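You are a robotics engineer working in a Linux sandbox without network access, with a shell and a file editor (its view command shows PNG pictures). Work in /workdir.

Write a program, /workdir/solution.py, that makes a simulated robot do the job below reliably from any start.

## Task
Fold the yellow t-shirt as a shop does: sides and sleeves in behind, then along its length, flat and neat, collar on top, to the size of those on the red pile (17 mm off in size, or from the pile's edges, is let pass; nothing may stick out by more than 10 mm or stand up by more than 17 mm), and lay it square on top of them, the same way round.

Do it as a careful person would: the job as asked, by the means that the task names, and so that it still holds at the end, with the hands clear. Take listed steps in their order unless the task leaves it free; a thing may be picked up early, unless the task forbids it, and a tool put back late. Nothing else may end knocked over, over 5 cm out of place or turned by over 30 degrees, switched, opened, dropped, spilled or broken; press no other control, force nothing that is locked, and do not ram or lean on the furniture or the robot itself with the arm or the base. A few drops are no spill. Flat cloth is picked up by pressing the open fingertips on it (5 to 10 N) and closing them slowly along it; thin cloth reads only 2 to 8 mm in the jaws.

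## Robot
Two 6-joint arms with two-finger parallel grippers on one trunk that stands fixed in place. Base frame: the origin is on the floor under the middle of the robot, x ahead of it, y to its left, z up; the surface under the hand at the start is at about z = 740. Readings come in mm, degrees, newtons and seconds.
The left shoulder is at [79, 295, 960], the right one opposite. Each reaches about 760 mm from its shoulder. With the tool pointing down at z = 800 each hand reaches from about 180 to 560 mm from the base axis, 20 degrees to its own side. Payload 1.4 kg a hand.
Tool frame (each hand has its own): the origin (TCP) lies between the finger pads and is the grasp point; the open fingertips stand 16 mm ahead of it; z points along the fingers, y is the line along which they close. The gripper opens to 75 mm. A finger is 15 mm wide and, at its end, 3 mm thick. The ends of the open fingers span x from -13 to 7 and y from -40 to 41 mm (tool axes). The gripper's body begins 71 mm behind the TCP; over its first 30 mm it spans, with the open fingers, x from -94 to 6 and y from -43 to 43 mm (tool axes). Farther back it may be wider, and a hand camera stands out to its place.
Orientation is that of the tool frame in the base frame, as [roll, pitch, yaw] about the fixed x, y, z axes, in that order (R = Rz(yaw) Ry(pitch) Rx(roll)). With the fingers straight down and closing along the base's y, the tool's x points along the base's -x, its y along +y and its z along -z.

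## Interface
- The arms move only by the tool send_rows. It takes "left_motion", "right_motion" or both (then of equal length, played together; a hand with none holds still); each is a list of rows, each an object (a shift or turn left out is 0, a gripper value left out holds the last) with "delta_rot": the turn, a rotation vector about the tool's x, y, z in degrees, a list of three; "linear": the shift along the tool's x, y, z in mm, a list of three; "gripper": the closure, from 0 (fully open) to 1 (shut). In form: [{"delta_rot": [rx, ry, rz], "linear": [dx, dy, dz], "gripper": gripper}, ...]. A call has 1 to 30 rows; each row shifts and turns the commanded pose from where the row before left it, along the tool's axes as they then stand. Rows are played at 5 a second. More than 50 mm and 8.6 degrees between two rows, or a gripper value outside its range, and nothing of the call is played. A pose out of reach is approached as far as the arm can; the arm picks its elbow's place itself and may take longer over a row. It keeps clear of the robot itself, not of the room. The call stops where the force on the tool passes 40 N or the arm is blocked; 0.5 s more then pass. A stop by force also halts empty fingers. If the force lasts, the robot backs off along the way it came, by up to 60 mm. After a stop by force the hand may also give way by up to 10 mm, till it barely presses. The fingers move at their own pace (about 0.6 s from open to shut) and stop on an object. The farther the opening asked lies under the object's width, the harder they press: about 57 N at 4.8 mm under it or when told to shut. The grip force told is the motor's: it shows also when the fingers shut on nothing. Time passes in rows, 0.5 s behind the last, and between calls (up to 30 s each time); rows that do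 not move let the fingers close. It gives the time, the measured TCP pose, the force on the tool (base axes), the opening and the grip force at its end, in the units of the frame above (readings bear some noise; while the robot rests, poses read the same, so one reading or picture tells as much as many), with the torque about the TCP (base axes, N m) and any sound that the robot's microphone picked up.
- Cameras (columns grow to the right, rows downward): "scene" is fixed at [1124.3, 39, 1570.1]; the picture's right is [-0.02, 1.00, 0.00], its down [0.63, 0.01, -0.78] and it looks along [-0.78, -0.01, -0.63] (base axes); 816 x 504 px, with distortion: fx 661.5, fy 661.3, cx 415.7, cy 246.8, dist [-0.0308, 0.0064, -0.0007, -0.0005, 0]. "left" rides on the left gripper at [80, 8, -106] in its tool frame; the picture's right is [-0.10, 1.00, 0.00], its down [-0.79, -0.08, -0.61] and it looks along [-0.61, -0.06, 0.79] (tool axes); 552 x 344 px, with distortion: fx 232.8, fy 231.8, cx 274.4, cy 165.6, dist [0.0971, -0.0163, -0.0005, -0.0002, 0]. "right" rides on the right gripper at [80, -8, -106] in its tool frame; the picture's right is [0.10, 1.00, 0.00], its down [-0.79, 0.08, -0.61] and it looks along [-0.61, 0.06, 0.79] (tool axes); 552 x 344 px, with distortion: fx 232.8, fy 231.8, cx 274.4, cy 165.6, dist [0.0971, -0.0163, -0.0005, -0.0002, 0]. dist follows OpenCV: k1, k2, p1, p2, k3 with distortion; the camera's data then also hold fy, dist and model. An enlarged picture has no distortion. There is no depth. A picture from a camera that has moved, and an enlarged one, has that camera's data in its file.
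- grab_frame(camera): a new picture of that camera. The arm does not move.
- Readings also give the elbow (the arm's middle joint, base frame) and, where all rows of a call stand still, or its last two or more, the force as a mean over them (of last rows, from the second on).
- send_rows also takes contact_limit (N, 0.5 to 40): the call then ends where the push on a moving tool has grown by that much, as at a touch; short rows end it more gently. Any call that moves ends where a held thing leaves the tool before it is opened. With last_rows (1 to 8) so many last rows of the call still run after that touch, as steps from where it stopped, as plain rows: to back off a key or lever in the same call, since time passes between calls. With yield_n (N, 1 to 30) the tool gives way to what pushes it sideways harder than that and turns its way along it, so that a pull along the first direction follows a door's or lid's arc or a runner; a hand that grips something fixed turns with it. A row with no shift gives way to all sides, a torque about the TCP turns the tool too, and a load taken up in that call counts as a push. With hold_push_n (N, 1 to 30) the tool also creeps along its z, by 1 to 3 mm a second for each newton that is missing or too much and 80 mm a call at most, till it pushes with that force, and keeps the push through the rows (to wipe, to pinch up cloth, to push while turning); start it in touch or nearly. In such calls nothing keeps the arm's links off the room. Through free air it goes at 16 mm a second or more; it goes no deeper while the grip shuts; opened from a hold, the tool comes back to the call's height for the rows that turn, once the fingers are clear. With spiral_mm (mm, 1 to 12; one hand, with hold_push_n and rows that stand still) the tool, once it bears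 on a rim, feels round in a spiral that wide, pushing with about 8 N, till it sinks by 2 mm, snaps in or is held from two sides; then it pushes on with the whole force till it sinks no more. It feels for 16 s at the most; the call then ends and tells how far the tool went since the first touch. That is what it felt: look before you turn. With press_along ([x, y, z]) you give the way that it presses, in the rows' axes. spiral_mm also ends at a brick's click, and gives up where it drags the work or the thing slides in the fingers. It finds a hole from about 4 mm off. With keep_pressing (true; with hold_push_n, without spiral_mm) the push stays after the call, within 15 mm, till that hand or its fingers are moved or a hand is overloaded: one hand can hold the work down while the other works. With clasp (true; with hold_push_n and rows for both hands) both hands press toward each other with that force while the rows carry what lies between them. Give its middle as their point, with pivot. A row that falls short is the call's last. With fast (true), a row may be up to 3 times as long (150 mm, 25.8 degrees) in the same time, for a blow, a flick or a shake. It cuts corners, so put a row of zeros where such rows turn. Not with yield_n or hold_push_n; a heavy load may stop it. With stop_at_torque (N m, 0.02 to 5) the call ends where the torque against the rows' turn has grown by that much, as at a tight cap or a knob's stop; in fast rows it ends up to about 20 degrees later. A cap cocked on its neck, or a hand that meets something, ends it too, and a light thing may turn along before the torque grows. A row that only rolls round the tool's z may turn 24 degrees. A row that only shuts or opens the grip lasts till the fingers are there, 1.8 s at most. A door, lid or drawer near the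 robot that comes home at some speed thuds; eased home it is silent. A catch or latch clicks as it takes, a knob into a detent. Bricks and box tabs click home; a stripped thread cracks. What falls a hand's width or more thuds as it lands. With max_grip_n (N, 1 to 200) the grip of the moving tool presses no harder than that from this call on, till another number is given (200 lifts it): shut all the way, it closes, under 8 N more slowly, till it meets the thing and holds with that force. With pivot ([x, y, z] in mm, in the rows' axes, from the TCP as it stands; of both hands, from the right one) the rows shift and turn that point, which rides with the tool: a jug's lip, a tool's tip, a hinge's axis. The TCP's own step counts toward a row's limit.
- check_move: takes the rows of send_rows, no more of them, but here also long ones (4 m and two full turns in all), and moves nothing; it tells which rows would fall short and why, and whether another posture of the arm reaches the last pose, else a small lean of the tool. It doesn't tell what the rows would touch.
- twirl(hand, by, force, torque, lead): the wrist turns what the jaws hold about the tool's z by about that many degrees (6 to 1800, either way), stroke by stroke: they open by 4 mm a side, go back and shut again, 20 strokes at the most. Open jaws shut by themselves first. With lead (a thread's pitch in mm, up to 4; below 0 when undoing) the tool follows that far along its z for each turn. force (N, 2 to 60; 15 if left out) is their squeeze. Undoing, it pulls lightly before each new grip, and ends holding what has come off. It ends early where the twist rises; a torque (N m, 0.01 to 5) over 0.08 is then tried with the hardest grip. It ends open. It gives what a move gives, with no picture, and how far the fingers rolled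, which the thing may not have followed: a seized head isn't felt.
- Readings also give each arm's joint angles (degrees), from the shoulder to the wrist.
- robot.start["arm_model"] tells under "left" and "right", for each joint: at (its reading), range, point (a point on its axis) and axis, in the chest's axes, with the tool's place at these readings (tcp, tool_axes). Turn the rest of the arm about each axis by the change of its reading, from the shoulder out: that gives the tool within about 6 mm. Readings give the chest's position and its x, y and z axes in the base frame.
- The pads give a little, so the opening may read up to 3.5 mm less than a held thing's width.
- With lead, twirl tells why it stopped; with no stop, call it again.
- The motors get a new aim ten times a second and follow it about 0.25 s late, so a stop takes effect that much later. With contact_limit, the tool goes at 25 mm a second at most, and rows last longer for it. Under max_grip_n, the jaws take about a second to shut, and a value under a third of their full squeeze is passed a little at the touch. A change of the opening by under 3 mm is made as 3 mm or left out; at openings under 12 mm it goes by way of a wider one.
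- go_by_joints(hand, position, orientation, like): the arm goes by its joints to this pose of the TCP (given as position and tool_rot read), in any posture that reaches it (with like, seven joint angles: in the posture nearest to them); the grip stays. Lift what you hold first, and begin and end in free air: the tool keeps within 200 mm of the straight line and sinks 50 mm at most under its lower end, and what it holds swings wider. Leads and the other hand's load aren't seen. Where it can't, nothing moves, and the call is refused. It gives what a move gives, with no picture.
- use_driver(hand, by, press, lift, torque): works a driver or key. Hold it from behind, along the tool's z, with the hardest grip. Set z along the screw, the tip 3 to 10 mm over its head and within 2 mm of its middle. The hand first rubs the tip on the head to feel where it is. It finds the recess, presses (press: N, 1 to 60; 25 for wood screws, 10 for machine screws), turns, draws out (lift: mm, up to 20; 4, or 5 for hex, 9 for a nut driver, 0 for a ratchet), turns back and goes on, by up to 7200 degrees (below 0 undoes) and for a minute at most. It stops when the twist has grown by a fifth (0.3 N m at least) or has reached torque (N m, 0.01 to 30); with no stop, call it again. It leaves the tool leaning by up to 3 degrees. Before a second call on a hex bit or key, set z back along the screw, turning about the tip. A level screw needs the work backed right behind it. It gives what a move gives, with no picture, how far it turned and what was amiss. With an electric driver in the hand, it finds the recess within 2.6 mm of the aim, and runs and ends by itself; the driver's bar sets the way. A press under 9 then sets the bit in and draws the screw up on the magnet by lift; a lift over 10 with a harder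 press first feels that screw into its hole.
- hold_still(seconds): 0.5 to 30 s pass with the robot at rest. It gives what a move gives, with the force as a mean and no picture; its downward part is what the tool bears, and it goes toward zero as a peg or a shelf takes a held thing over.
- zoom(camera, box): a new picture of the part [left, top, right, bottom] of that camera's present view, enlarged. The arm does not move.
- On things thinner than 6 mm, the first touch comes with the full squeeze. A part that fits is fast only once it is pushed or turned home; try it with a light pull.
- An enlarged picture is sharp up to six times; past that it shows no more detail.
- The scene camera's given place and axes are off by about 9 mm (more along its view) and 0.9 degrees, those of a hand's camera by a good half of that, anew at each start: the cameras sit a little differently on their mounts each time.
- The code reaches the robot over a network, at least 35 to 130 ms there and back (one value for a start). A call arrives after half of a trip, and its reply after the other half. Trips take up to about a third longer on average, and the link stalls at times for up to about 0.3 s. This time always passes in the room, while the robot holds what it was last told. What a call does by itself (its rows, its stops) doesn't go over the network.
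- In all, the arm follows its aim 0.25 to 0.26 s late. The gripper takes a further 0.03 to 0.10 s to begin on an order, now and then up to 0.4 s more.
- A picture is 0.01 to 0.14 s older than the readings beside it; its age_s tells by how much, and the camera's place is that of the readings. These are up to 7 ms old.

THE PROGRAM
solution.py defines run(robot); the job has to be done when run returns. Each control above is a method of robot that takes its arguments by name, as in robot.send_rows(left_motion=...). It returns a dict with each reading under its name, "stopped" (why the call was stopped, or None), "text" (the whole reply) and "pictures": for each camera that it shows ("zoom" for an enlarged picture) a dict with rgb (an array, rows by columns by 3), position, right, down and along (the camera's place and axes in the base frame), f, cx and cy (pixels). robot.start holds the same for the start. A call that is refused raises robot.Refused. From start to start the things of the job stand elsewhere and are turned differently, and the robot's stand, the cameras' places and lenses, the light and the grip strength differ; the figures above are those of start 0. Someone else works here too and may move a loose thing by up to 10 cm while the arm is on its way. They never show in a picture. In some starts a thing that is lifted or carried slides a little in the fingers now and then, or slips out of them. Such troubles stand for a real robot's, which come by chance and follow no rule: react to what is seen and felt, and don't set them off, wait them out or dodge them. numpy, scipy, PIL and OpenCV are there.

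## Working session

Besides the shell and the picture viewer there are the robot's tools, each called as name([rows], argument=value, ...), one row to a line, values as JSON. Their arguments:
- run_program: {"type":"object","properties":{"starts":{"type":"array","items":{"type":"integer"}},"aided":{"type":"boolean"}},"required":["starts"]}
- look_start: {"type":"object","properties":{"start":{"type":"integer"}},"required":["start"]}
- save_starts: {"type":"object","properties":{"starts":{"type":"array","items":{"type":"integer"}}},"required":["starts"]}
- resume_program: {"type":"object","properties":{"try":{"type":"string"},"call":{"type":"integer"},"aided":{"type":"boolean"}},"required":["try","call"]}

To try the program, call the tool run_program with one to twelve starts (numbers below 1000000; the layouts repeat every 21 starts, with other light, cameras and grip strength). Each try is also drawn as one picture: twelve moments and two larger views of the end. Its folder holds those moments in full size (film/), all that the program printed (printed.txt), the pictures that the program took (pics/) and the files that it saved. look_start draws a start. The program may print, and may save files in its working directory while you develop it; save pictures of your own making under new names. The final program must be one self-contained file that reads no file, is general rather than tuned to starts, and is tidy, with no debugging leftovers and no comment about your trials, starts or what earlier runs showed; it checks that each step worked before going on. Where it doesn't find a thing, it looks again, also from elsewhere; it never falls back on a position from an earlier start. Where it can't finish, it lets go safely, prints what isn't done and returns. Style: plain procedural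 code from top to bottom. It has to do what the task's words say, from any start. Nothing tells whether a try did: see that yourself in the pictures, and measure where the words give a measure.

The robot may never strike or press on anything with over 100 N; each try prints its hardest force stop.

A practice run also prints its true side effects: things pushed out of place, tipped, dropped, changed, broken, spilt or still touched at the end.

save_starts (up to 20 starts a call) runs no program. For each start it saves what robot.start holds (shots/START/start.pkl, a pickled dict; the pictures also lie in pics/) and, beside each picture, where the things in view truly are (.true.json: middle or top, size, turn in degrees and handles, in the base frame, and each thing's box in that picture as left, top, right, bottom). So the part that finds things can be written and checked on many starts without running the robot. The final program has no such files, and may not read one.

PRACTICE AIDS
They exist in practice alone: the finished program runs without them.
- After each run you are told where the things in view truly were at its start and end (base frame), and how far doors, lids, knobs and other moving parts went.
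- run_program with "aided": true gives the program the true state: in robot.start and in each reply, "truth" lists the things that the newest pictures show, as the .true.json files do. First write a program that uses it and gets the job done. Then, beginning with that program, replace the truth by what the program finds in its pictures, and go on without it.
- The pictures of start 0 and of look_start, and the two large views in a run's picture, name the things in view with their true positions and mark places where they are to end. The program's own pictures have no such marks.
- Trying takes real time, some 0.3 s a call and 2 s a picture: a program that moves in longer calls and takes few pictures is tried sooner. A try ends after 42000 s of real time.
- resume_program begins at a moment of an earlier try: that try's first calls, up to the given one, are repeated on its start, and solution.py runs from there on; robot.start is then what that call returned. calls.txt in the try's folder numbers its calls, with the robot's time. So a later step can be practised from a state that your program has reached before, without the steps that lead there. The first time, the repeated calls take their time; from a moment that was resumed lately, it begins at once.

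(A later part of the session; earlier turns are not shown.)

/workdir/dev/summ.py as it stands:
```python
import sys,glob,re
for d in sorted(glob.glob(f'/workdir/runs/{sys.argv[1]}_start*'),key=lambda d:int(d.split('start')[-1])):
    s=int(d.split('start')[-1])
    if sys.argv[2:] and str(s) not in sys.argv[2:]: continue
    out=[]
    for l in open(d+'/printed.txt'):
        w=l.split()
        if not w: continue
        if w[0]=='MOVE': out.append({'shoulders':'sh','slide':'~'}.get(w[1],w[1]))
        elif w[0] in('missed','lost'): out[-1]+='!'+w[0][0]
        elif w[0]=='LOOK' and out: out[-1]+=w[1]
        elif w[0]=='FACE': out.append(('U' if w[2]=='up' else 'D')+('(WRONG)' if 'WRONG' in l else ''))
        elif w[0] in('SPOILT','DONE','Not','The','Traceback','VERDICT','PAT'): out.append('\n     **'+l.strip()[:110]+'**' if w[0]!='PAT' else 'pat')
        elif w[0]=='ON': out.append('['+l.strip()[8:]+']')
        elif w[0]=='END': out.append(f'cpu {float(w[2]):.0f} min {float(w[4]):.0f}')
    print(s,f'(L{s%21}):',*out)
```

```bash
cd /workdir/dev; python3 summ.py 029; cat x8.py
```

```text
21 (L0): line#59 ends#74 D line#89 ends#104 U sh#122 D side#148 ~#159 side#181 ~#195 length#215 ~#226 tow#238 [[-10.9   1.4] turn 5.7 size [218.8 195.8] off 21.2] nudge#250 [[-5.4  8.6] turn 4.5 size [224.2 195.6] off 17.7] nudge#262 [[-5.4  3.3] turn 3.1 size [222.5 203.6] off 11.2] pat pat pat#278 [[-6.1  4.8] turn 3.2 size [221.9 203.6] off 12.0] pat#288 [[-6.   5.1] turn 2.9 size [222.9 203.6] off 11.3] U(WRONG) 
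     **VERDICT size [-2.2 12.6] corners [-12.4  17.   -9.9   5.6   0.5  -6.7  -2.    4.7] out 9.5 red 0** 
     **SPOILT it is not square on the pile the collar is not on top**#300 line#312 ends!l#330 line#345 ends#360 U line#375 line#390 D sh#405 line#417 ends#429 hem#441 D ~#457 
     **SPOILT the shirt no longer lies flat**#464 D side#487 side#513 ~#527 length!l#540 
     **SPOILT the sides are not folded in to the pile's width**#547 line#559 
     **Not done: dev time limit** cpu 128 min 203
22 (L1): line#56 ends#68 hem#83 U sh#98 U sh#112 D line#129 ends#141 D sh#156 D sh#171 D side#194 ~#210 side#230 length#249 ~#260 tow#272 [[-16.2   4.2] turn 5.3 size [217.7 189.6] off 25.4] nudge#284 [[-15.2   3.1] turn 5.0 size [218.3 189.6] off 23.9] nudge#296 [[-17.2   8. ] turn 3.8 size [218.7 191.4] off 23.8] nudge#308 [[-14.6   3.2] turn 2.4 size [218.6 190.6] off 18.6] pat pat#321 [[-14.9   4.2] turn 2.8 size [218.8 192.3] off 19.7] nudge#333 [[-12.5   1.8] turn 2.8 size [218.  191.8] off 17.3] pat pat pat#349 [[-13.5   2.6] turn 1.9 size [217.6 189.8] off 16.7] U(WRONG) 
     **VERDICT size [-10.2   5.1] corners [-21.8   8.8 -11.5   1.5  -5.2  -3.5 -15.5   3.8] out 7.2 red 0** 
     **SPOILT it is not square on the pile the collar is not on top**#359 line!l#371 line#383 ends#395 line#410 ends#422 line#434 ends#446 U sh#461 U sh#476 D line#490 ends#505 
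     **Not done: dev time limit** cpu 111 min 203
26 (L5): line#56 ends#68 hem#83 D sh#98 D tug#113 D side#135 ~#146 
     **SPOILT the shirt no longer lies flat**#153 line#165 ends#177 line#189 ends#201 D(WRONG) sh#215 line#227 ends#239 U sh#254 line#266 ends#278 D sh!l#299 hem#311 line#323 ends#335 hem#350 U sh#365 U sh#380 D line#394 ends#406 D sh#420 D sh#435 D sh#450 D tug#465 D side#488 ~#499 
     **SPOILT the shirt no longer lies flat**#506 
     **Not done: dev time limit** cpu 129 min 200
29 (L8): line!m#55 line#73 ends#91 D line#106 ends#121 U sh#139 U sh#154 D side#177 ~#188 
     **SPOILT the shirt no longer lies flat**#195 D line#212 ends#227 U sh#245 U sh#260 D hem#277 D side#298 ~#309 side#329 ~#340 length#359 tow#371 [[-18.8   7.3] turn 8.7 size [217.2 191.7] off 34.5] nudge#383 [[-17.3  -1. ] turn 3.6 size [217.7 192. ] off 23.4] nudge#395 [[-18.5   0.1] turn 2.1 size [215.8 193.7] off 22.1] pat pat#408 [[-19.2  -0.5] turn 1.7 size [215.9 193.6] off 22.2] U 
     **VERDICT size [-6.6  7.5] corners [-25.5   6.5 -18.9  -0.1 -13.   -7.4 -19.6  -0.9] out 7.2 red 0** 
     **SPOILT it is not square on the pile**#417 line#429 line#441 ends#456 line#471 ends#486 line#501 ends#516 D sh#531 
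     **Not done: dev time limit** cpu 133 min 204
32 (L11): line#59 ends#71 U line#86 line#101 ends#113 D sh#127 D side#150 ~#164 side#184 ~#198 length#217 ~#228 tow#240 [[-12.  -2.] turn 9.6 size [226.7 197.7] off 30.2] nudge#252 [[-5.4  5.5] turn 6.1 size [229.4 193.6] off 18.3] nudge#264 [[-4.7  9.4] turn 3.2 size [224.5 195. ] off 15.7] pat pat pat#271 [[-6.5  8.9] turn 3.5 size [226.2 193.8] off 15.9] pat pat pat#278 [[-6.1  9. ] turn 3.2 size [227.6 194. ] off 15.6] D(WRONG) 
     **VERDICT size [3.  3.8] corners [-10.2  17.2 -12.9   4.3  -1.9   0.9   0.7  13.7] out 5.0 red 0** 
     **SPOILT it is not square on the pile cloth stands up**#288 line#300 line#312 ends#330 U sh#345 U sh#360 D sh#375 D side#394 ~#405 side#424 ~#435 ~#449 length#468 ~#479 tow#492 [[-4.6 -1.4] turn 8.5 size [229.  207.4] off 21.3] nudge#504 [[-13.3  10.6] turn 5.2 size [228.7 215.5] off 23.7] U(WRONG) 
     **VERDICT size [ 9.  26.3] corners [-19.2  33.7 -27.2  12.8  -7.5 -12.5   0.5   8.4] out 3.8 red 0** 
     **SPOILT it is not of the pile's size it is not square on the pile the collar is not on top**#514 line#526 line#541 ends#553 
     **Not done: dev time limit** cpu 134 min 200
34 (L13): line#59 line#71 line#83 ends#95 line#107 ends#119 D sh#137 D sh#155 D tug#170 D side#195 ~#206 
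     **SPOILT the shirt no longer lies flat**#213 D sh#227 D sh#241 D sh#255 D line#270 ends#282 line#294 ends#309 line#324 ends#336 D sh#351 D sh#366 D sh#387 D tug#401 D side#429 ~#440 
     **SPOILT the shirt no longer lies flat**#447 D(WRONG) sh#461 D(WRONG) sh#475 line#487 ends#499 U line#514 
     **Not done: dev time limit** cpu 128 min 204
36 (L15): line#56 ends#71 line#86 ends!l#99 line#114 ends#126 line#141 ends#153 hem#168 D ~#185 side#208 ~#222 side#242 ~#253 length!m#264 length#283 tow#299 
     **SPOILT the shirt is not folded to the pile's size**#309 line#321 ends#336 line#351 ends#363 line#375 ends#390 U sh#405 U sh#419 D line#437 ends#452 line#464 ends#479 U sh#494 U sh#509 line#521 ends#536 
     **Not done: dev time limit** cpu 120 min 200
38 (L17): line#65 ends#83 line#95 ends#107 U sh#128 D line#142 ends#154 line#166 ends#178 hem#190 D sh#204 hem#216 line#231 ends#243 line#258 line#276 ends#288 D sh#306 hem#321 D sh#336 line#351 line#366 ends#378 line#390 ends#402 line#417 ends#429 hem#444 D sh#459 
     **Not done: dev time limit** cpu 124 min 205
39 (L18): line#59 ends#71 line#83 ends#98 line#113 ends#125 hem#137 U sh#152 U sh#166 line#178 ends#190 line#202 ends#214 line#226 ends#238 D sh#253 D sh#268 D tug#283 D sh#301 D side#324 ~#335 side#355 length#374 tow#387 [[-8.1  9.5] turn 10.6 size [239.1 193.8] off 33.1] nudge#399 [[-5.  -2.7] turn 6.3 size [235.9 195.8] off 16.5] nudge#411 [[-7.2  2.8] turn 3.2 size [236.1 192.7] off 12.8] nudge#423 [[-2.4  1.3] turn 2.3 size [235.7 196.7] off 6.4] pat pat pat#439 [[-3.3  1.2] turn 1.5 size [237.3 196.7] off 5.9] pat pat pat#455 [[-3.2  1.1] turn 1.3 size [237.  198.7] off 5.6] U 
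     **VERDICT size [12.1  7.2] corners [  0.5   7.4 -11.6   2.   -7.   -5.2   5.1   0.2] out 6.1 red 0** 
     **SPOILT cloth stands up**#467 line#479 ends#491 
     **Not done: dev time limit** cpu 94 min 200
40 (L19): line#56 line#68 line#83 ends#98 line#110 ends#122 line#134 ends#149 hem#161 D ~#177 side#200 ~#214 
     **SPOILT the shirt no longer lies flat**#221 line#233 ends#245 line#260 ends#272 line#287 ends#305 U sh#322 U sh#337 D sh#354 D tug#369 D side#393 ~#407 side#427 ~#438 length!m#449 length#468 ~#479 tow#491 
     **SPOILT the shirt is not folded to the pile's size**#498 line#510 ends#522 line#534 ends#546 
     **Not done: dev time limit** cpu 129 min 202
41 (L20): line#59 ends#71 hem#83 U sh#97 U sh#115 hem#127 D side#152 ~#163 side#183 ~#194 length#214 ~#225 tow#237 
     **SPOILT the shirt is not folded to the pile's size**#247 line#259 ends#271 line#286 ends#298 D sh#313 D sh#328 line#340 ends#352 line#367 ends#379 D sh#394 line#406 ends#418 hem#436 U sh#451 U sh#469 line#481 ends#493 hem#505 D ~#518 
     **Not done: dev time limit** cpu 129 min 201
51 (L9): line!m#55 line#67 ends#79 line#94 ends#109 line#121 ends#136 U sh#153 U sh#168 D hem#182 hem#194 hem#206 D sh#221 D tug#236 D tug#251 D side#277 ~#288 side!m#308 side!m#329 side#349 length#369 tow#381 [[-22.5  -1.7] turn 7.7 size [222.7 196.6] off 36.7] nudge#393 [[-11.7   8.1] turn 2.6 size [220.7 196.6] off 16.3] nudge#405 [[-10.9   5.5] turn 2.1 size [221.3 199.8] off 14.7] nudge#417 [[-11.3   1.7] turn 1.5 size [220.4 201.8] off 14.1] pat#427 [[-11.5   1.3] turn 1.5 size [219.4 201.1] off 14.2] pat#437 [[-11.9   2.8] turn 2.0 size [220.7 204.4] off 15.6] D 
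     **VERDICT size [-2.7 16.7] corners [-16.9  15.  -14.    7.2  -6.8  -9.4  -9.7  -1.6] out 21.0 red 0** 
     **SPOILT it is not of the pile's size it is not square on the pile cloth sticks out the collar is not on top**#447 line#459 ends#471 line#483 ends#495 D sh#509 D side#532 
     **Not done: dev time limit** cpu 110 min 202
import os; os.environ["OPENBLAS_NUM_THREADS"]="1"
import sys; sys.path.insert(0,'/workdir/dev')
from ex2 import *
def staging(bot,gx,gap=45):
    way=unit(np.array([gx+12,-70.])); return moved(bot.pile.pose,*(-way*(186+gap)/abs(way[1]))),way
def straight_tow(bot,shirt,pose,size,gx,lift=80,inset=9,opening=50,over=0,tag='tow'):
    pose,size=by_fold(pose,size); way=staging(bot,gx)[1]
    grip=grips_near(shirt,pose,np.array([[gx,-size[1]/2]]),inset)[0]; print('grip',grip)
    start=to_table(pose,grip); end=to_table(bot.pile.pose,grip+over*way); total=length(end-start)
    lifts=lift*np.array([0.95,0.7,0.4,0]); x=lifts**2/(lifts+130)
    to_go=np.r_[total,total,np.linspace(total-15,x[0]+20,int(total/40)),x]
    heights=np.interp(to_go,[x[0]+20,total-110,total-55,total-15],[bot.pile.top+lift,bot.pile.top+0.85*lift,bot.pile.top+0.5*lift,bot.pile.top+12])
    heights[:2],heights[-4:]=bot.table_z+np.array([0,25]),bot.pile.top+14+lifts*(lift-14)/lift
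    track=at_height(end+np.outer(to_go/total,start-end),heights)
    m=easiest(plan_move(bot,{h:track},{h:pose[2]+90},wrap(bot.pile.pose[2]-pose[2])*(1-to_go/total),(12,8)) for h in HANDS)
    m.kind,m.follows,m.opening=tag,np.eye(2),opening; n=len(track); m.cuts=[0,3,n-7,n-5,n-1]
    do(bot,m,tag,220); return pack_look(bot,bot.pile.pose,54,tag)
def sweep(bot,shirt,pose,size,level,h=15,x0=0,x1=130,opening=60,tag='sweep'):
    pose,size=by_fold(pose,size); xs=np.r_[x0,np.linspace(x0+10,x1,5)]
    track=at_height(to_table(pose,np.c_[xs,0*xs]),level+h)
    m=easiest(plan_move(bot,{k:track},{k:pose[2]+90},0*xs,(10,8)) for k in HANDS); m.kind=tag; dev_move(bot,m)
    ways=come_down(bot,m.paths,(40,12),opening)
    play(bot,{k:ways[k]+list(m.paths[k][1:-2]) for k in ways},speed=130); k,=ways; print('  end',tip_now(bot,k)-track[-1])
    play(bot,backed_off(bot,{k:joints_now(bot,k)},(1,30,110)),speed=np.array([200,200,400]))
    return pack_look(bot,pose,12 if level<760 else 54,tag)

def top(bot,tag):
    bot.robot.grab_frame(camera='right'); print('TOP',tag,[t['top_z']-782 for t in things(bot.robot,'yellow')])
def pats(bot,pose,places,force=6):
    for x,y in places:
        p=at_height(to_table(pose,[x,y]),bot.pile.top+4)
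        m=easiest(plan_move(bot,{k:np.array([p,p+[0,0,5]])},{k:pose[2]},np.zeros(2),(15,30)) for k in HANDS); k,=m.paths
        ways=come_down(bot,m.paths,(45,12),45)
        play(bot,{k:ways[k]+[m.paths[k][0]]+[pushing(bot.arms[k],m.paths[k][0],[0,0,-force])]*2},speed=200); print(' pat',tip_now(bot,k)-p)
        play(bot,backed_off(bot,{k:joints_now(bot,k)},(1,40,110)),speed=np.array([200,200,400])); top(bot,(x,y))
def fold_draw(bot,shirt,pose,size,tag='draw'):
    pose,size=by_fold(pose,size); grip=grips_near(shirt,pose,np.array([[-112.,0]]),9)[0]
    start,end=to_table(pose,grip),to_table(bot.pile.pose,grip); share=np.array([0,0,0.3,0.7,1,1]); print('draw',grip,end-start)
    track=at_height(start+share[:,None]*(end-start),bot.pile.top+np.array([0,16,24,24,18,12]))
    move=easiest(plan_move(bot,{h:track},{h:pose[2]},0*share,(20,10)) for h in HANDS)
    move.kind,move.follows,move.speeds,move.trim,move.opening=tag,np.eye(2),120,onto_marks,46
    carry_out(bot,move); r=pack_look(bot,bot.pile.pose,54,tag); print(things(bot.robot,'red')); return r
@guarded
def run(robot):
    bot,k=resumed(robot,'017_start2',166); shirt=from_outline(k)
    pose,size=measure_folded(shirt,6); gx=-45
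    import lib; lib.SLIDE_FORCE=5.5
    shirt,pose,size=stage(bot,shirt,by_fold(pose,size)[0],staging(bot,gx)[0])
    shirt,pose,size=straight_tow(bot,shirt,pose,size,gx,lift=62,inset=9,opening=44)
    pats(bot,pose,[(-50,-76),(30,-76)])
    shirt,pose,size=pack_look(bot,bot.pile.pose,54,'pats')
    fold_draw(bot,shirt,pose,size)
```

```bash
cd /workdir/dev; cat show2.py show3.py show4.py mock.py t_feas.py sheet.py py
```

```text
"""show2.py run what,what [starts] cols= : close top views of packs"""
from dbg import *
import glob,os
ims=[];lab=[]; opt=dict(a.split('=') for a in sys.argv[3:] if '=' in a); S=[a for a in sys.argv[3:] if '=' not in a]
runs=[f'{sys.argv[1]}_start{s}' for s in S] or sorted((os.path.basename(p) for p in glob.glob(f'/workdir/runs/{sys.argv[1]}_*')),key=lambda r:int(r.split('start')[1]))
size=int(opt.get('size',340)); res=float(opt.get('res',1.1))
for r in runs:
    for name,bot,views,k in looks(r):
        if name not in sys.argv[2].split(','): continue
        o=k['outline']; on=k['height']>40; c=bot.pile.pose[:2] if on else (o.max(0)+o.min(0))/2
        V=[v for v in views if v.camera!='scene']; z=bot.table_z+k['height']+(6 if k['height']>10 else 0)
        V=sorted(V,key=lambda v:length(camera_pose(bot,v)[0][:2]-c)+1000*(seen_at(bot,v,v.masks[...,1].copy(),at_height(to_table(np.r_[c,0],corners_of([120,120]))[None],z).astype('f4')).min()<128))
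        im=top_view(bot,V,c,size,res,z).copy(); P=lambda p:top_px(np.array(p),c,size,res)
        if on: cv2.polylines(im,[P(to_table(bot.pile.pose,corners_of([229,189])))],True,(0,0,255),1,cv2.LINE_AA)
        cv2.polylines(im,[P(o)],True,(255,255,255),1,cv2.LINE_AA)
        for p in k.get('marks',[]): cv2.drawMarker(im,tuple(P(p).tolist()),(0,0,0),cv2.MARKER_CROSS,9)
        y=[t for t in k.get('truth') or [] if 'yellow' in t['name']]
        ims.append(im); lab.append(f"{r.split('start')[1]} #{k['n']} {name} "+(f"h{y[0]['top_z']-(782 if on else 740):.0f}" if y else ''))
sheet(ims,'/workdir/view/a.png',int(opt.get('cols',6)),labels=lab)
"""show3.py run [starts] : the folding phases, one row for each attempt"""
from dbg import *
import glob,os
from show import draw
from multiprocessing import Pool
opt=dict(a.split('=') for a in sys.argv[2:] if '=' in a); S=[a for a in sys.argv[2:] if '=' not in a]; N=int(opt.get('cols',7)); size=int(opt.get('size',640)); res=float(opt.get('res',2.4))
runs=[f'{sys.argv[1]}_start{s}' for s in S] or sorted((os.path.basename(p) for p in glob.glob(f'/workdir/runs/{sys.argv[1]}_*')),key=lambda r:int(r.split('start')[1]))
def one(r):
    L=looks(r); rows=[]; i=1; F=lambda i:i<len(L) and L[i][0].split()[0] in('side','slide','length') and L[i][3]['height']<40
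    while i<len(L):
        if F(i):
            j=i
            while F(j): j+=1
            keep=[n for n in range(i-1,j) if n<i or L[n][3]['marks'] and 'missed' not in L[n][0]][:N]
            row=[(draw(*L[n],size,res),f"{r.split('start')[1]} #{L[n][3]['n']} {L[n][0]} "+''.join(f"h{t['top_z']-740:.0f}" for t in L[n][3]['truth'] or [] if 'yellow' in t['name'])) for n in keep]
            rows+=row+[(row[0][0]*0,'')]*(N-len(row)); i=j
        else: i+=1
    return rows
with Pool(2) as p: R=sum(p.map(one,runs),[])
sheet([a for a,_ in R],'/workdir/view/a.png',N,labels=[b for _,b in R])
"""show4.py run [starts] : the spreading phases"""
from dbg import *
import glob,os
from show import draw
from multiprocessing import Pool
opt=dict(a.split('=') for a in sys.argv[2:] if '=' in a); S=[a for a in sys.argv[2:] if '=' not in a]; N=int(opt.get('cols',12)); size=int(opt.get('size',660)); res=float(opt.get('res',4.))
runs=[f'{sys.argv[1]}_start{s}' for s in S] or sorted((os.path.basename(p) for p in glob.glob(f'/workdir/runs/{sys.argv[1]}_*')),key=lambda r:int(r.split('start')[1]))
def one(r):
    L=[l for l in looks(r) if l[0].split()[0] in('line','ends','shoulders','hem','tug','cuff','open','corner') and l[3]['marks']]
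    row=[(draw(*l,size,res),f"{r.split('start')[1]} #{l[3]['n']} {l[0][:5]}") for l in L]
    return row+[(row[0][0]*0,'')]*(-len(row)%N)
with Pool(2) as p: R=sum(p.map(one,runs),[])
sheet([a for a,_ in R],'/workdir/view/a.png',N,labels=[b for _,b in R])
"""Kinematic mock: the cloth does what is meant."""
import sys,io,contextlib,os; os.environ['OPENBLAS_NUM_THREADS']='1'
import lib
from lib import *
from t_feas import fake,blob,lay as LAY
S=pickle.load(open('/workdir/dev/setA.pkl','rb'))
diag=shape_of(np.unpackbits(S[45]['patch']).reshape(MAP_SHAPE)>0).outline
a,b=diag[diag[:,1].argmax()],diag[diag[:,1].argmin()]
DIAG=from_table(np.r_[(a+b)/2,bearing(a-b)+90],diag)   # cuff at +y
class Robot:
    Refused=RuntimeError; truth=[]; n=0
    def __init__(s):
        s.pose={h:tip_pose(AS_TOLD[h],PARKED) for h in HANDS}; s.pose={h:(t+T@TIP_TO_TCP,T) for h,(t,T) in s.pose.items()}; s.w=dict.fromkeys(HANDS,75.); s.gap=1e3; s.low=1e3; s.rows=0; s.calls=0
    def note(s,*a,**k): pass
    def reply(s):
        d=dict(stopped=None,text='',time_s=s.rows*0.2+s.calls*0.6)
        for h,(p,T) in s.pose.items(): d[h+'_position']=p; d[h+'_tool_rot']=Rotation.from_matrix(T).as_euler('xyz',degrees=True); d[h+'_gripper_width']=s.w[h]
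        return d
    def send_rows(s,fast=False,**k):
        s.calls+=1
        for i in range(len(next(iter(k.values())))):
            for key,rows in k.items():
                h=key[:-7]; p,T=s.pose[h]; r=rows[i]; s.pose[h]=p+T@r['linear'],T@twist(r['delta_rot'])
                assert length(np.array(r['linear']))<=(150 if fast else 50) and length(np.array(r['delta_rot']))<=(25.8 if fast else 8.6)
                if 'gripper' in r: s.w[h]=max(3,75*(1-r['gripper']))
            B=[arm_balls(AS_TOLD[h],read_joints(s.reply(),h)) for h in HANDS]; g=room_between(*B); l=min(room_around(x,740) for x in B); s.rows+=1
            who='<'.join(f.name for f in traceback.extract_stack()[-4:-2][::-1])+f'[{i}]'
            if l<-12 and 'let_go' in who: print('LOW',l,i,[(read_joints(s.reply(),h),tip_pose(AS_TOLD[h],read_joints(s.reply(),h))[0]) for h in HANDS])
            if g<s.gap: s.gap,s.gw=g,who
            if l<s.low and 'pinch' not in who: s.low,s.lw=l,who+('P' if min(room_around(x,0) for x in B)<=l else 'T')
        return s.reply()
def one(start,face):
    bot=fake(start); bot.robot=R=Robot(); bot.reply=R.reply(); bot.aim={h:PARKED.copy() for h in HANDS}; bot.aim_lost=set(); lib.DEV.peeks=False
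    lib.onto_line=lambda bot,marks,*a:{h:np.zeros(3) for h in marks}
    W=SimpleNamespace(poly=np.array(LAY[start]['yellow'][:2])+110*heading(np.arange(0,360,40.)),face=face,pose=None,log=[],pat=0,tug=TUG)
    LO={h:lookouts(h) for h in HANDS}; rng=np.random.default_rng(start)
    def find_shirt(bot,near=None,height=3):
        travel(bot,{h:LO[h][rng.integers(2000)] for h in HANDS},75); return blob(W.poly)
    lib.find_shirt=find_shirt; lib.survey=lambda b:0; lib.find_pile=lambda b:0; lib.shows_front=lambda b,s,p,l:W.face; lib.whole_thickness=lambda b,seen,c,l:seen; lib.heights_of=lambda b,p,q:np.array([[*to_table(q,[100,20]),45.]]*30 if not W.pat else np.zeros((0,3))); lib.faults_of=lambda *a:[]; lib.dev_heights=lambda *a:0
    def log(kind,move):
        if len(W.log)>17: raise GiveUp('long')
        W.log.append(f"{kind}{'' if W.pose is None else '@%.0f'%wrap(W.pose[2])}:{move.strain:.0f}"+(f'!gap{R.gap:.0f}:{R.gw}' if R.gap<19 else '')+(f'!low{R.low:.0f}:{R.lw}' if R.low<-3 else '')); R.gap=R.low=1e3
    def carry(bot,move):
        CARRY(bot,move); tips=[tip_pose(bot.arms[h],p[[0,-3]])[0][:,:2] for h,p in move.paths.items()]; k=move.kind
        if k=='line': W.poly=to_table(move.lay,[[15,0],[-200,70],[-480,0],[-200,-70]]); W.pose=None
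        if k in('ends','shoulders'): side=np.sign(from_table(move.lay,tips[0][1])[1])
        if k=='ends': W.poly=to_table(move.lay,DIAG*[1,side])
        if k=='shoulders': W.pose=moved(move.lay,50+rng.normal()*5,rng.normal()*5,rng.normal()*2); W.own=SHIRT_CORNERS.copy(); W.face=W.face==(side>0)
        if k=='shoulders' and W.tug and not W.face: W.own[:,0]-=30*(W.own[:,0]>-80); W.tug-=1
        if k=='tug': W.own=SHIRT_CORNERS.copy()
        if k=='side': sd=np.sign(from_table(W.pose,tips[0][0])[1]); W.own=np.vstack([between(a,b,30) for a,b in zip(W.own,np.roll(W.own,-1,0))])[::3 if len(W.own)<50 else 30]; W.own=W.own[sd*W.own[:,1]<94]; i=np.argmax(length(W.own-np.roll(W.own,1,0))); W.own=np.insert(W.own,i,[[-20,94],[-430,94]] if sd>0 else [[-430,-94],[-20,-94]],0)
        if k=='length': W.pose=pack_after(bot,moved(W.pose,-215)); W.own=corners_of(bot.pile.size)
        if k=='tow': k+='(%.0f,%.0f,%.0f)'%(*from_table(bot.pile.pose,W.pose[:2]),wrap(W.pose[2]-bot.pile.pose[2])); W.pose=moved(bot.pile.pose,*rng.normal(size=3)*[9,9,4])
        if k=='nudge': W.pose=bot.pile.pose
        if W.pose is not None: W.poly=to_table(W.pose,W.own)
        log(k,move); return True
    def sl(bot,move):
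        SLIDE(bot,move); W.pose=np.r_[move.goal[:2]+(W.pose[:2]-W.cur[:2])@turn(2,move.goal[2]-W.cur[2])[:2,:2].T,move.goal[2]+W.pose[2]-W.cur[2]]; W.poly=to_table(W.pose,W.own); log('SLIDE',move)
    def mw(bot,shirt,pose,*a): W.cur=pose; return MW(bot,shirt,pose,*a)
    lib.carry_out=carry; lib.slide=sl; lib.make_way=mw
    def pat_(bot,*a):
        PAT(bot,*a); W.pat+=1; log('pat',SimpleNamespace(strain=0))
    lib.pat=pat_
    def spoilt(bot,r):
        if r: raise GiveUp('spoilt '+str(r))
    lib.dev_spoilt=spoilt; t=time.process_time()
    try: lib.do_job(bot)
    except GiveUp as e: W.log.append('FAIL '+str(e))
    except Exception: W.log.append('ERR '+traceback.format_exc())
    return f"{start} {'up' if face else 'dn'} {time.process_time()-t:.0f}s T{R.reply()['time_s']:.0f} "+' '.join(W.log)
CARRY,SLIDE,MW,PAT=lib.carry_out,lib.slide,lib.make_way,lib.pat; TUG=int(os.environ.get('TUG',0))
def quiet(a):
    with contextlib.redirect_stdout(io.StringIO()) as f: r=one(*a)
    open(f'/tmp/mock_{a[0]}_{a[1]}.txt','w').write(f.getvalue()); return r
if __name__=='__main__':
    from multiprocessing import Pool
    jobs=[(int(a.rstrip('ud')),f) for a in sys.argv[1:] for f in {'u':[True],'d':[False]}.get(a[-1],[True,False])]
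    with Pool(2) as p:
        for r in p.imap(quiet,jobs): print(r,flush=True)
from dbg import *
import pickle
lay=pickle.load(open('/workdir/dev/layouts.pkl','rb'))
def fake(s):
    t=lay[s]['red'][0] if lay[s]['red'] else dict(centre=[720,-101],yaw=-45)
    return SimpleNamespace(arms=AS_TOLD,table=lay[s]['table'],table_z=740.,fold_back=True,pile=SimpleNamespace(pose=np.r_[t['centre'][:2],t['yaw']+90.],size=np.array([224.5,186]),top=782.))
def blob(tips):
    p=np.zeros(MAP_SHAPE,'u1'); cv2.fillPoly(p,[np.round((np.array(tips)-MAP_ORIGIN)/CELL)[:,::-1].astype(np.int32)],1); return shape_of(p>0)
def show(n,m): print(f' {n}:',None if m is None else f'{getattr(m,"lay","")} c{getattr(m,"cost",0):.1f} s{m.strain:.1f}',end=';')
if __name__=='__main__':
  for s in map(int,sys.argv[1:]):
    bot=fake(s); t=time.time(); print(s,end=' ')
    m=plan_draw_out(bot,(np.array(lay[s]['yellow'][:2],float),0.)); show('draw',m)
    if not m: print(); continue
    o=to_table(m.lay,[[15,0],[-200,90],[-480,0],[-200,-90]]); m=plan_by_ends(bot,blob(o),o[[0,2]]); show('ends',m)
    if not m: print(); continue
    o=to_table(m.lay,np.array([[0,255],[0,-255],[-300,-125]])*[1,m.side])
    for face in (True,False):
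      for bot.fold_back in (True,False):
        h=plan_by_side(bot,blob(o),o[[2,1]],1,face); show(f'\n     side up={face} back={bot.fold_back}',h)
        if h and face==(h.side==1):
            pose=h.pose; print(' pose',pose,end='')
            for sg in ([h.side] if h.folds else [1,-1]):
                show('sl',plan_pull(bot,[(to_table(pose,CUFF_GRIP*[1,sg]),pose[2]+90)],[to_table(pose,[-143,-17*sg])]))
            show('len',plan_pull(bot,[(to_table(pose,[-416,0]),pose[2])],[to_table(pose,[-40,0])]))
            show('len2',plan_pull(bot,[(to_table(pose,[-416,y]),pose[2]) for y in(68,-68)],[to_table(pose,[-40,y]) for y in (68,-68)]))
            show('carry',plan_onto_pile(bot,np.r_[to_table(pose,[-222,0]),pose[2]],True,np.r_[to_table(bot.pile.pose,[-110,0]),bot.pile.pose[2]]))
    print('  t',round(time.time()-t),flush=True)
import cv2, numpy as np
def sheet(ims,path,cols=4,w=None,labels=None,rgb=True):
    w=w or ims[0].shape[1]; h=int(round(ims[0].shape[0]*w/ims[0].shape[1]))
    out=[]
    for i,im in enumerate(ims):
        if im.dtype==bool: im=im.astype(np.uint8)*255
        if im.ndim==2: im=cv2.cvtColor(im,cv2.COLOR_GRAY2RGB)
        im=cv2.resize(np.ascontiguousarray(im),(w,h),interpolation=cv2.INTER_AREA)
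        if labels is not None:
            cv2.putText(im,str(labels[i]),(3,14),0,0.45,(0,0,0),3,cv2.LINE_AA); cv2.putText(im,str(labels[i]),(3,14),0,0.45,(255,255,255),1,cv2.LINE_AA)
        out.append(im)
    cols=min(cols,len(out))
    while len(out)%cols: out.append(np.zeros_like(out[0]))
    im=np.vstack([np.hstack(out[i:i+cols]) for i in range(0,len(out),cols)])
    cv2.imwrite(path,im[...,::-1] if rgb else im)
#!/bin/sh
PYTHONPATH=$PYTHONPATH:/workdir/dev exec python3 "$@"
```

```bash
cd /workdir/runs; for s in 21 22 26 29 32 34 36 39 40 41 51; do echo "== $s"; grep -E '^(MOVE slide|make way|MOVE side|SPOILT|flat\?)' 029_start$s/printed.txt | grep -B2 -A2 -E '^MOVE slide' | grep -v '^--' | cut -c1-230 | grep -E 'slide|SPOILT' ; done
```

```text
== 21
MOVE slide strain 1.0 cost 0.0 [ 350.9   -1.  -106.2] left [385.1 318.5 744.2]->[551.3 331.3 744.8] jaws [144.2  58.8] lean [ 5. 10.] right [565.5  89.5 747.6]->[337.7 133.  743.6] jaws [144.2  58.8] lean [35.  0.] 
MOVE slide strain 0.8 cost 0.0 [ 434.3  140.3 -166.2] left [441.2 354.7 744.2]->[580.  176.1 745.7] jaws [131.4  73.8] lean [ 5.  17.5] right [369.4  62.3 744.2]->[294.6  80.1 744.5] jaws [-138.6  163.8] lean [5.  7.5] 
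MOVE slide strain 0.3 cost 0.0 [541.7 105.9  44.2] left [567.3 165.6 745.7]->[537.5 102.5 745.4] jaws [47.5 89.2] lean [17.5 15. ] 
SPOILT it is not square on the pile the collar is not on top
MOVE slide strain 2.1 cost 0.0 [ 471.6  457.5 -278.3] left [365.6 198.3 743.9]->[439.6 411.6 744.2] jaws [139.5  51.7] lean [2.5 5. ] right [597.8  79.  747.9]->[329.2 175.1 744.2] jaws [139.5  51.7] lean [37.5  5. ] 
SPOILT the shirt no longer lies flat
MOVE slide strain 3.2 cost 0.0 [435.  138.8 194.2] left [498.7 394.5 744.2]->[277.3 150.5 745.1] jaws [ 42.7 149.2] lean [ 5.  12.5] right [413.8 147.7 747.6]->[538.1 139.  748.5] jaws [ 72.7 179.2] lean [35. 45.] 
SPOILT the sides are not folded in to the pile's width
== 22
MOVE slide strain 0.9 cost 0.0 [ 262.7 -140.7 -161.7] left [440.8 320.8 744.7]->[318.5   9.3 744.4] jaws [32.9 78.3] lean [5.  2.5] right [539.3  73.9 747.8]->[563.3 -94.3 746.8] jaws [122.9 168.3] lean [32.5 22.5] 
MOVE slide strain 0.6 cost 0.0 [ 669.4 -164.9  -19.6] right [577.5 -32.2 747.3]->[ 663.3 -153.4  747.8] jaws [134.5 100.4] lean [27.5 32.5] 
SPOILT it is not square on the pile the collar is not on top
== 26
MOVE slide strain 1.2 cost 0.0 [ 274.5  171.9 -207.6] left [549.8 -46.4 748. ]->[574.1  43.4 748. ] jaws [66.4 17.4] lean [35. 35.] right [ 441.7 -249.9  744.6]->[349.5  -8.4 744.6] jaws [126.4  77.4] lean [5. 5.] 
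SPOILT the shirt no longer lies flat
MOVE slide strain 0.9 cost 0.0 [ 269.6  171.6 -200.1] left [522.6 -24.2 747.3]->[559.9  91.8 747. ] jaws [69.4 24.9] lean [27.5 25. ] right [ 412.8 -266.2  744.6]->[311.9  -3.7 744.9] jaws [129.4  84.9] lean [5.  7.5] 
SPOILT the shirt no longer lies flat
== 29
MOVE slide strain 4.4 cost 0.0 [771.8 308.5  40.7] left [493.2 338.6 745.1]->[422.4 139.6 744.2] jaws [ 85.5 160.7] lean [7.5 0. ] right [484.1 193.1 749.2]->[560.8  93.8 749.2] jaws [100.5 175.7] lean [45. 45.] 
SPOILT the shirt no longer lies flat
MOVE slide strain 1.5 cost 0.0 [691.7 338.6  55.7] left [644.5 238.3 747.7]->[532.1 326.4 745.1] jaws [ 74.6 145.7] lean [30.   7.5] right [405.1 122.9 747.2]->[564.   62.6 748. ] jaws [ 74.6 145.7] lean [25.  32.5] 
MOVE slide strain 6.5 cost 0.0 [491.   38.7 190.7] left [635.9 209.6 748.5]->[412.7  49.3 745.1] jaws [ 22.7 160.7] lean [37.5  7.5] right [459.7  61.  746.9]->[643.1  42.1 749.4] jaws [  7.7 145.7] lean [22.5 47.5] 
SPOILT it is not square on the pile
== 32
MOVE slide strain 6.8 cost 0.0 [ 434.1  -21.4 -124.2] left [441.3 377.  745. ]->[380.4 166.4 744.7] jaws [ 60.6 145.8] lean [5.  2.5] right [389.4 234.  748.9]->[518.5 102.7 749.6] jaws [ 105.6 -169.2] lean [40.  47.5] 
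MOVE slide strain 1.0 cost 0.0 [ 438.3  160.7 -176.7] left [626.6 282.1 747.4]->[586.6 194.3 746.8] jaws [95.2 48.3] lean [25. 20.] right [488.8  38.9 746.8]->[314.9 128.6 744.7] jaws [110.2  63.3] lean [20.   2.5] 
MOVE slide strain 0.3 cost 0.0 [583.6 123.9  48.1] left [581.9 176.6 746.8]->[578.8 120.9 747.1] jaws [50.8 93.1] lean [20.  22.5] 
SPOILT it is not square on the pile cloth stands up
MOVE slide strain 3.0 cost 0.0 [727.4 357.5  40.6] left [662.1 324.2 748.2]->[534.9 390.1 745.6] jaws [ 82.3 145.6] lean [32.5 10. ] right [423.5 207.  749.1]->[532.1 124.4 748.7] jaws [ 97.3 160.6] lean [42.5 37.5] 
MOVE slide strain 2.6 cost 0.0 [487.5 176.8 135.1] left [664.9 325.1 748.2]->[363.5 264.9 744.7] jaws [ 70.8 165.1] lean [32.5  2.5] right [437.8 129.1 748.9]->[576.2  53.3 748.9] jaws [ 70.8 165.1] lean [40. 40.] 
MOVE slide strain 1.1 cost 0.0 [432.2 179.4 183.1] left [424.2 287.1 745. ]->[306.  197.7 744.4] jaws [ 86.5 138.1] lean [5. 0.] right [500.6  87.7 748.2]->[509.7 133.5 748.4] jaws [ 86.5 138.1] lean [32.5 35. ] 
MOVE slide strain 0.3 cost 0.0 [589.  131.  408.4] left [566.8 169.9 746.5]->[578.7 120.8 747.1] jaws [43.5 93.4] lean [17.5 22.5] 
SPOILT it is not of the pile's size it is not square on the pile the collar is not on top
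== 34
MOVE slide strain 2.8 cost 0.0 [ 345.2  -99.6 -218.6] left [ 387.5 -243.4  748.6]->[ 478.  -173.7  748.4] jaws [71.3  6.4] lean [40.  37.5] right [ 409.2 -400.1  744.8]->[ 345.3 -259.7  744.5] jaws [101.3  36.4] lean [5.  2.5] 
SPOILT the shirt no longer lies flat
MOVE slide strain 2.6 cost 0.0 [ 356.6  -98.6 -224.6] left [ 393.  -244.2  748.6]->[ 481.  -186.2  748.9] jaws [68.9  0.4] lean [40.  42.5] right [ 408.  -401.6  744.8]->[ 340.  -257.9  744.5] jaws [98.9 30.4] lean [5.  2.5] 
SPOILT the shirt no longer lies flat
== 36
MOVE slide strain 0.8 cost 0.0 [ 376.5  289.1 -223.7] left [504.1 265.9 745.3]->[553.3 293.2 745.9] jaws [106.6  76.3] lean [ 7.5 12.5] right [573.5  18.1 748.2]->[488.2  44.1 747.4] jaws [121.6  91.3] lean [32.5 25. ] 
MOVE slide strain 1.0 cost 0.0 [ 350.8  335.5 -261.2] left [460.3 265.2 745.3]->[411.7 269.1 745. ] jaws [110.2  68.8] lean [7.5 5. ] right [588.2  28.3 748.4]->[351.1   6.7 745. ] jaws [125.2  83.8] lean [35.  5.] 
MOVE slide strain 1.2 cost 0.0 [ 496.1   -0.9 -186.2] left [387.6 247.2 745. ]->[374.5  37.4 745. ] jaws [ 39.4 113.8] lean [5. 5.] right [379.3  -7.6 745. ]->[617.7 -39.3 748.4] jaws [ 54.4 128.8] lean [ 5. 35.] 
SPOILT the shirt is not folded to the pile's size
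== 39
MOVE slide strain 1.0 cost 0.0 [ 288.  -159.9 -156.3] left [479.4 278.3 744.7]->[352.3   4.8 744.7] jaws [45.5 98.7] lean [5. 5.] right [545.4  39.8 747.8]->[582.9 -85.2 747.8] jaws [105.5 158.7] lean [32.5 32.5] 
== 40
MOVE slide strain 1.0 cost 0.0 [ 380.9 -370.1 -129.3] left [ 515.9 -142.6  748. ]->[ 445.8 -132.6  747.3] jaws [38.9 65.7] lean [37.5 30. ] right [ 515.6 -388.9  744.7]->[ 556.8 -352.4  745. ] jaws [68.9 95.7] lean [ 7.5 10. ] 
MOVE slide strain 2.3 cost 0.0 [ 320.6 -167.4 -184.7] left [ 470.4 -218.1  748.7]->[ 497.1 -157.   748.5] jaws [63.  10.3] lean [45.  42.5] right [ 513.2 -357.5  744.7]->[ 412.  -275.3  744.4] jaws [108.   55.3] lean [7.5 5. ] 
SPOILT the shirt no longer lies flat
MOVE slide strain 2.4 cost 0.0 [328.5 -82.4 118.2] left [621.8 -54.1 748.5]->[ 319.9 -172.1  745. ] jaws [ 50.7 133.2] lean [42.5 10. ] right [ 456.8 -295.8  744.4]->[ 538.2 -367.   744.7] jaws [ 50.7 133.2] lean [5.  7.5] 
MOVE slide strain 2.2 cost 0.0 [ 459.5 -200.9  193.2] left [ 356.1 -133.4  744.7]->[ 307.7 -210.9  747. ] jaws [-74.2  -1.8] lean [ 7.5 27.5] right [ 466.6 -416.7  744.7]->[ 611.2 -190.8  746.4] jaws [ 60.8 133.2] lean [ 7.5 22.5]
MOVE slide strain 0.2 cost 0.0 [ 488.6 -599.7  291.8] right [ 574.1 -181.8  745.6]->[ 479.4 -578.2  745. ] jaws [118.5  36.8] lean [15. 10.] 
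SPOILT the shirt is not folded to the pile's size
== 41
MOVE slide strain 0.9 cost 0.0 [622.3 287.7  75.9] left [602.3 185.3 747.2]->[470.6 197.  744.9] jaws [ 78.9 150.9] lean [25.  5.] right [389.7  -4.5 744.9]->[585.3 -63.9 747.5] jaws [ 63.9 135.9] lean [ 5.  27.5] 
MOVE slide strain 3.2 cost 0.0 [514.5  19.6 180.9] left [630.4 186.1 748. ]->[389.2  42.8 744.6] jaws [ 45.5 150.9] lean [32.5  2.5] right [525.8 -19.3 748.5]->[614.9  -3.8 749. ] jaws [ 45.5 150.9] lean [37.5 42.5] 
MOVE slide strain 1.3 cost 0.0 [ 551.  -258.4  368.8] right [627.8  10.7 748.8]->[ 541.5 -265.9  745.5] jaws [116.5 128.8] lean [40. 10.] 
SPOILT the shirt is not folded to the pile's size
MOVE slide strain 1.1 cost 0.0 [ 471.7 -205.9 -126.2] left [585.6  52.8 747.8]->[523.9  34.7 747.2] jaws [ 60.8 113.8] lean [30. 25.] right [ 464.1 -199.   744.9]->[ 651.8 -213.8  747.8] jaws [45.8 98.8] lean [ 5. 30.] 
== 51
MOVE slide strain 1.1 cost 0.0 [ 298.5 -151.7 -149.8] left [375.9 353.6 744.7]->[330.9  40.9 744.4] jaws [ 79.3 120.2] lean [5.  2.5] right [490.7 153.7 748.1]->[548.7 -34.8 747.1] jaws [124.3 165.2] lean [35. 25.] 
```

```bash
cd /workdir/dev; ./py show3.py 029 21 22 26 29 32 34 36 40 41 cols=6 size=680 res=2.6; python3 -c "
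import cv2; im=cv2.imread('/workdir/view/a.png'); print(im.shape); h=im.shape[0]; n=h//262; k=(n+1)//2*262; cv2.imwrite('/workdir/view/a.png',im[:k]); cv2.imwrite('/workdir/view/b.png',im[k:])"
```

```text
(4192, 1572, 3)
```

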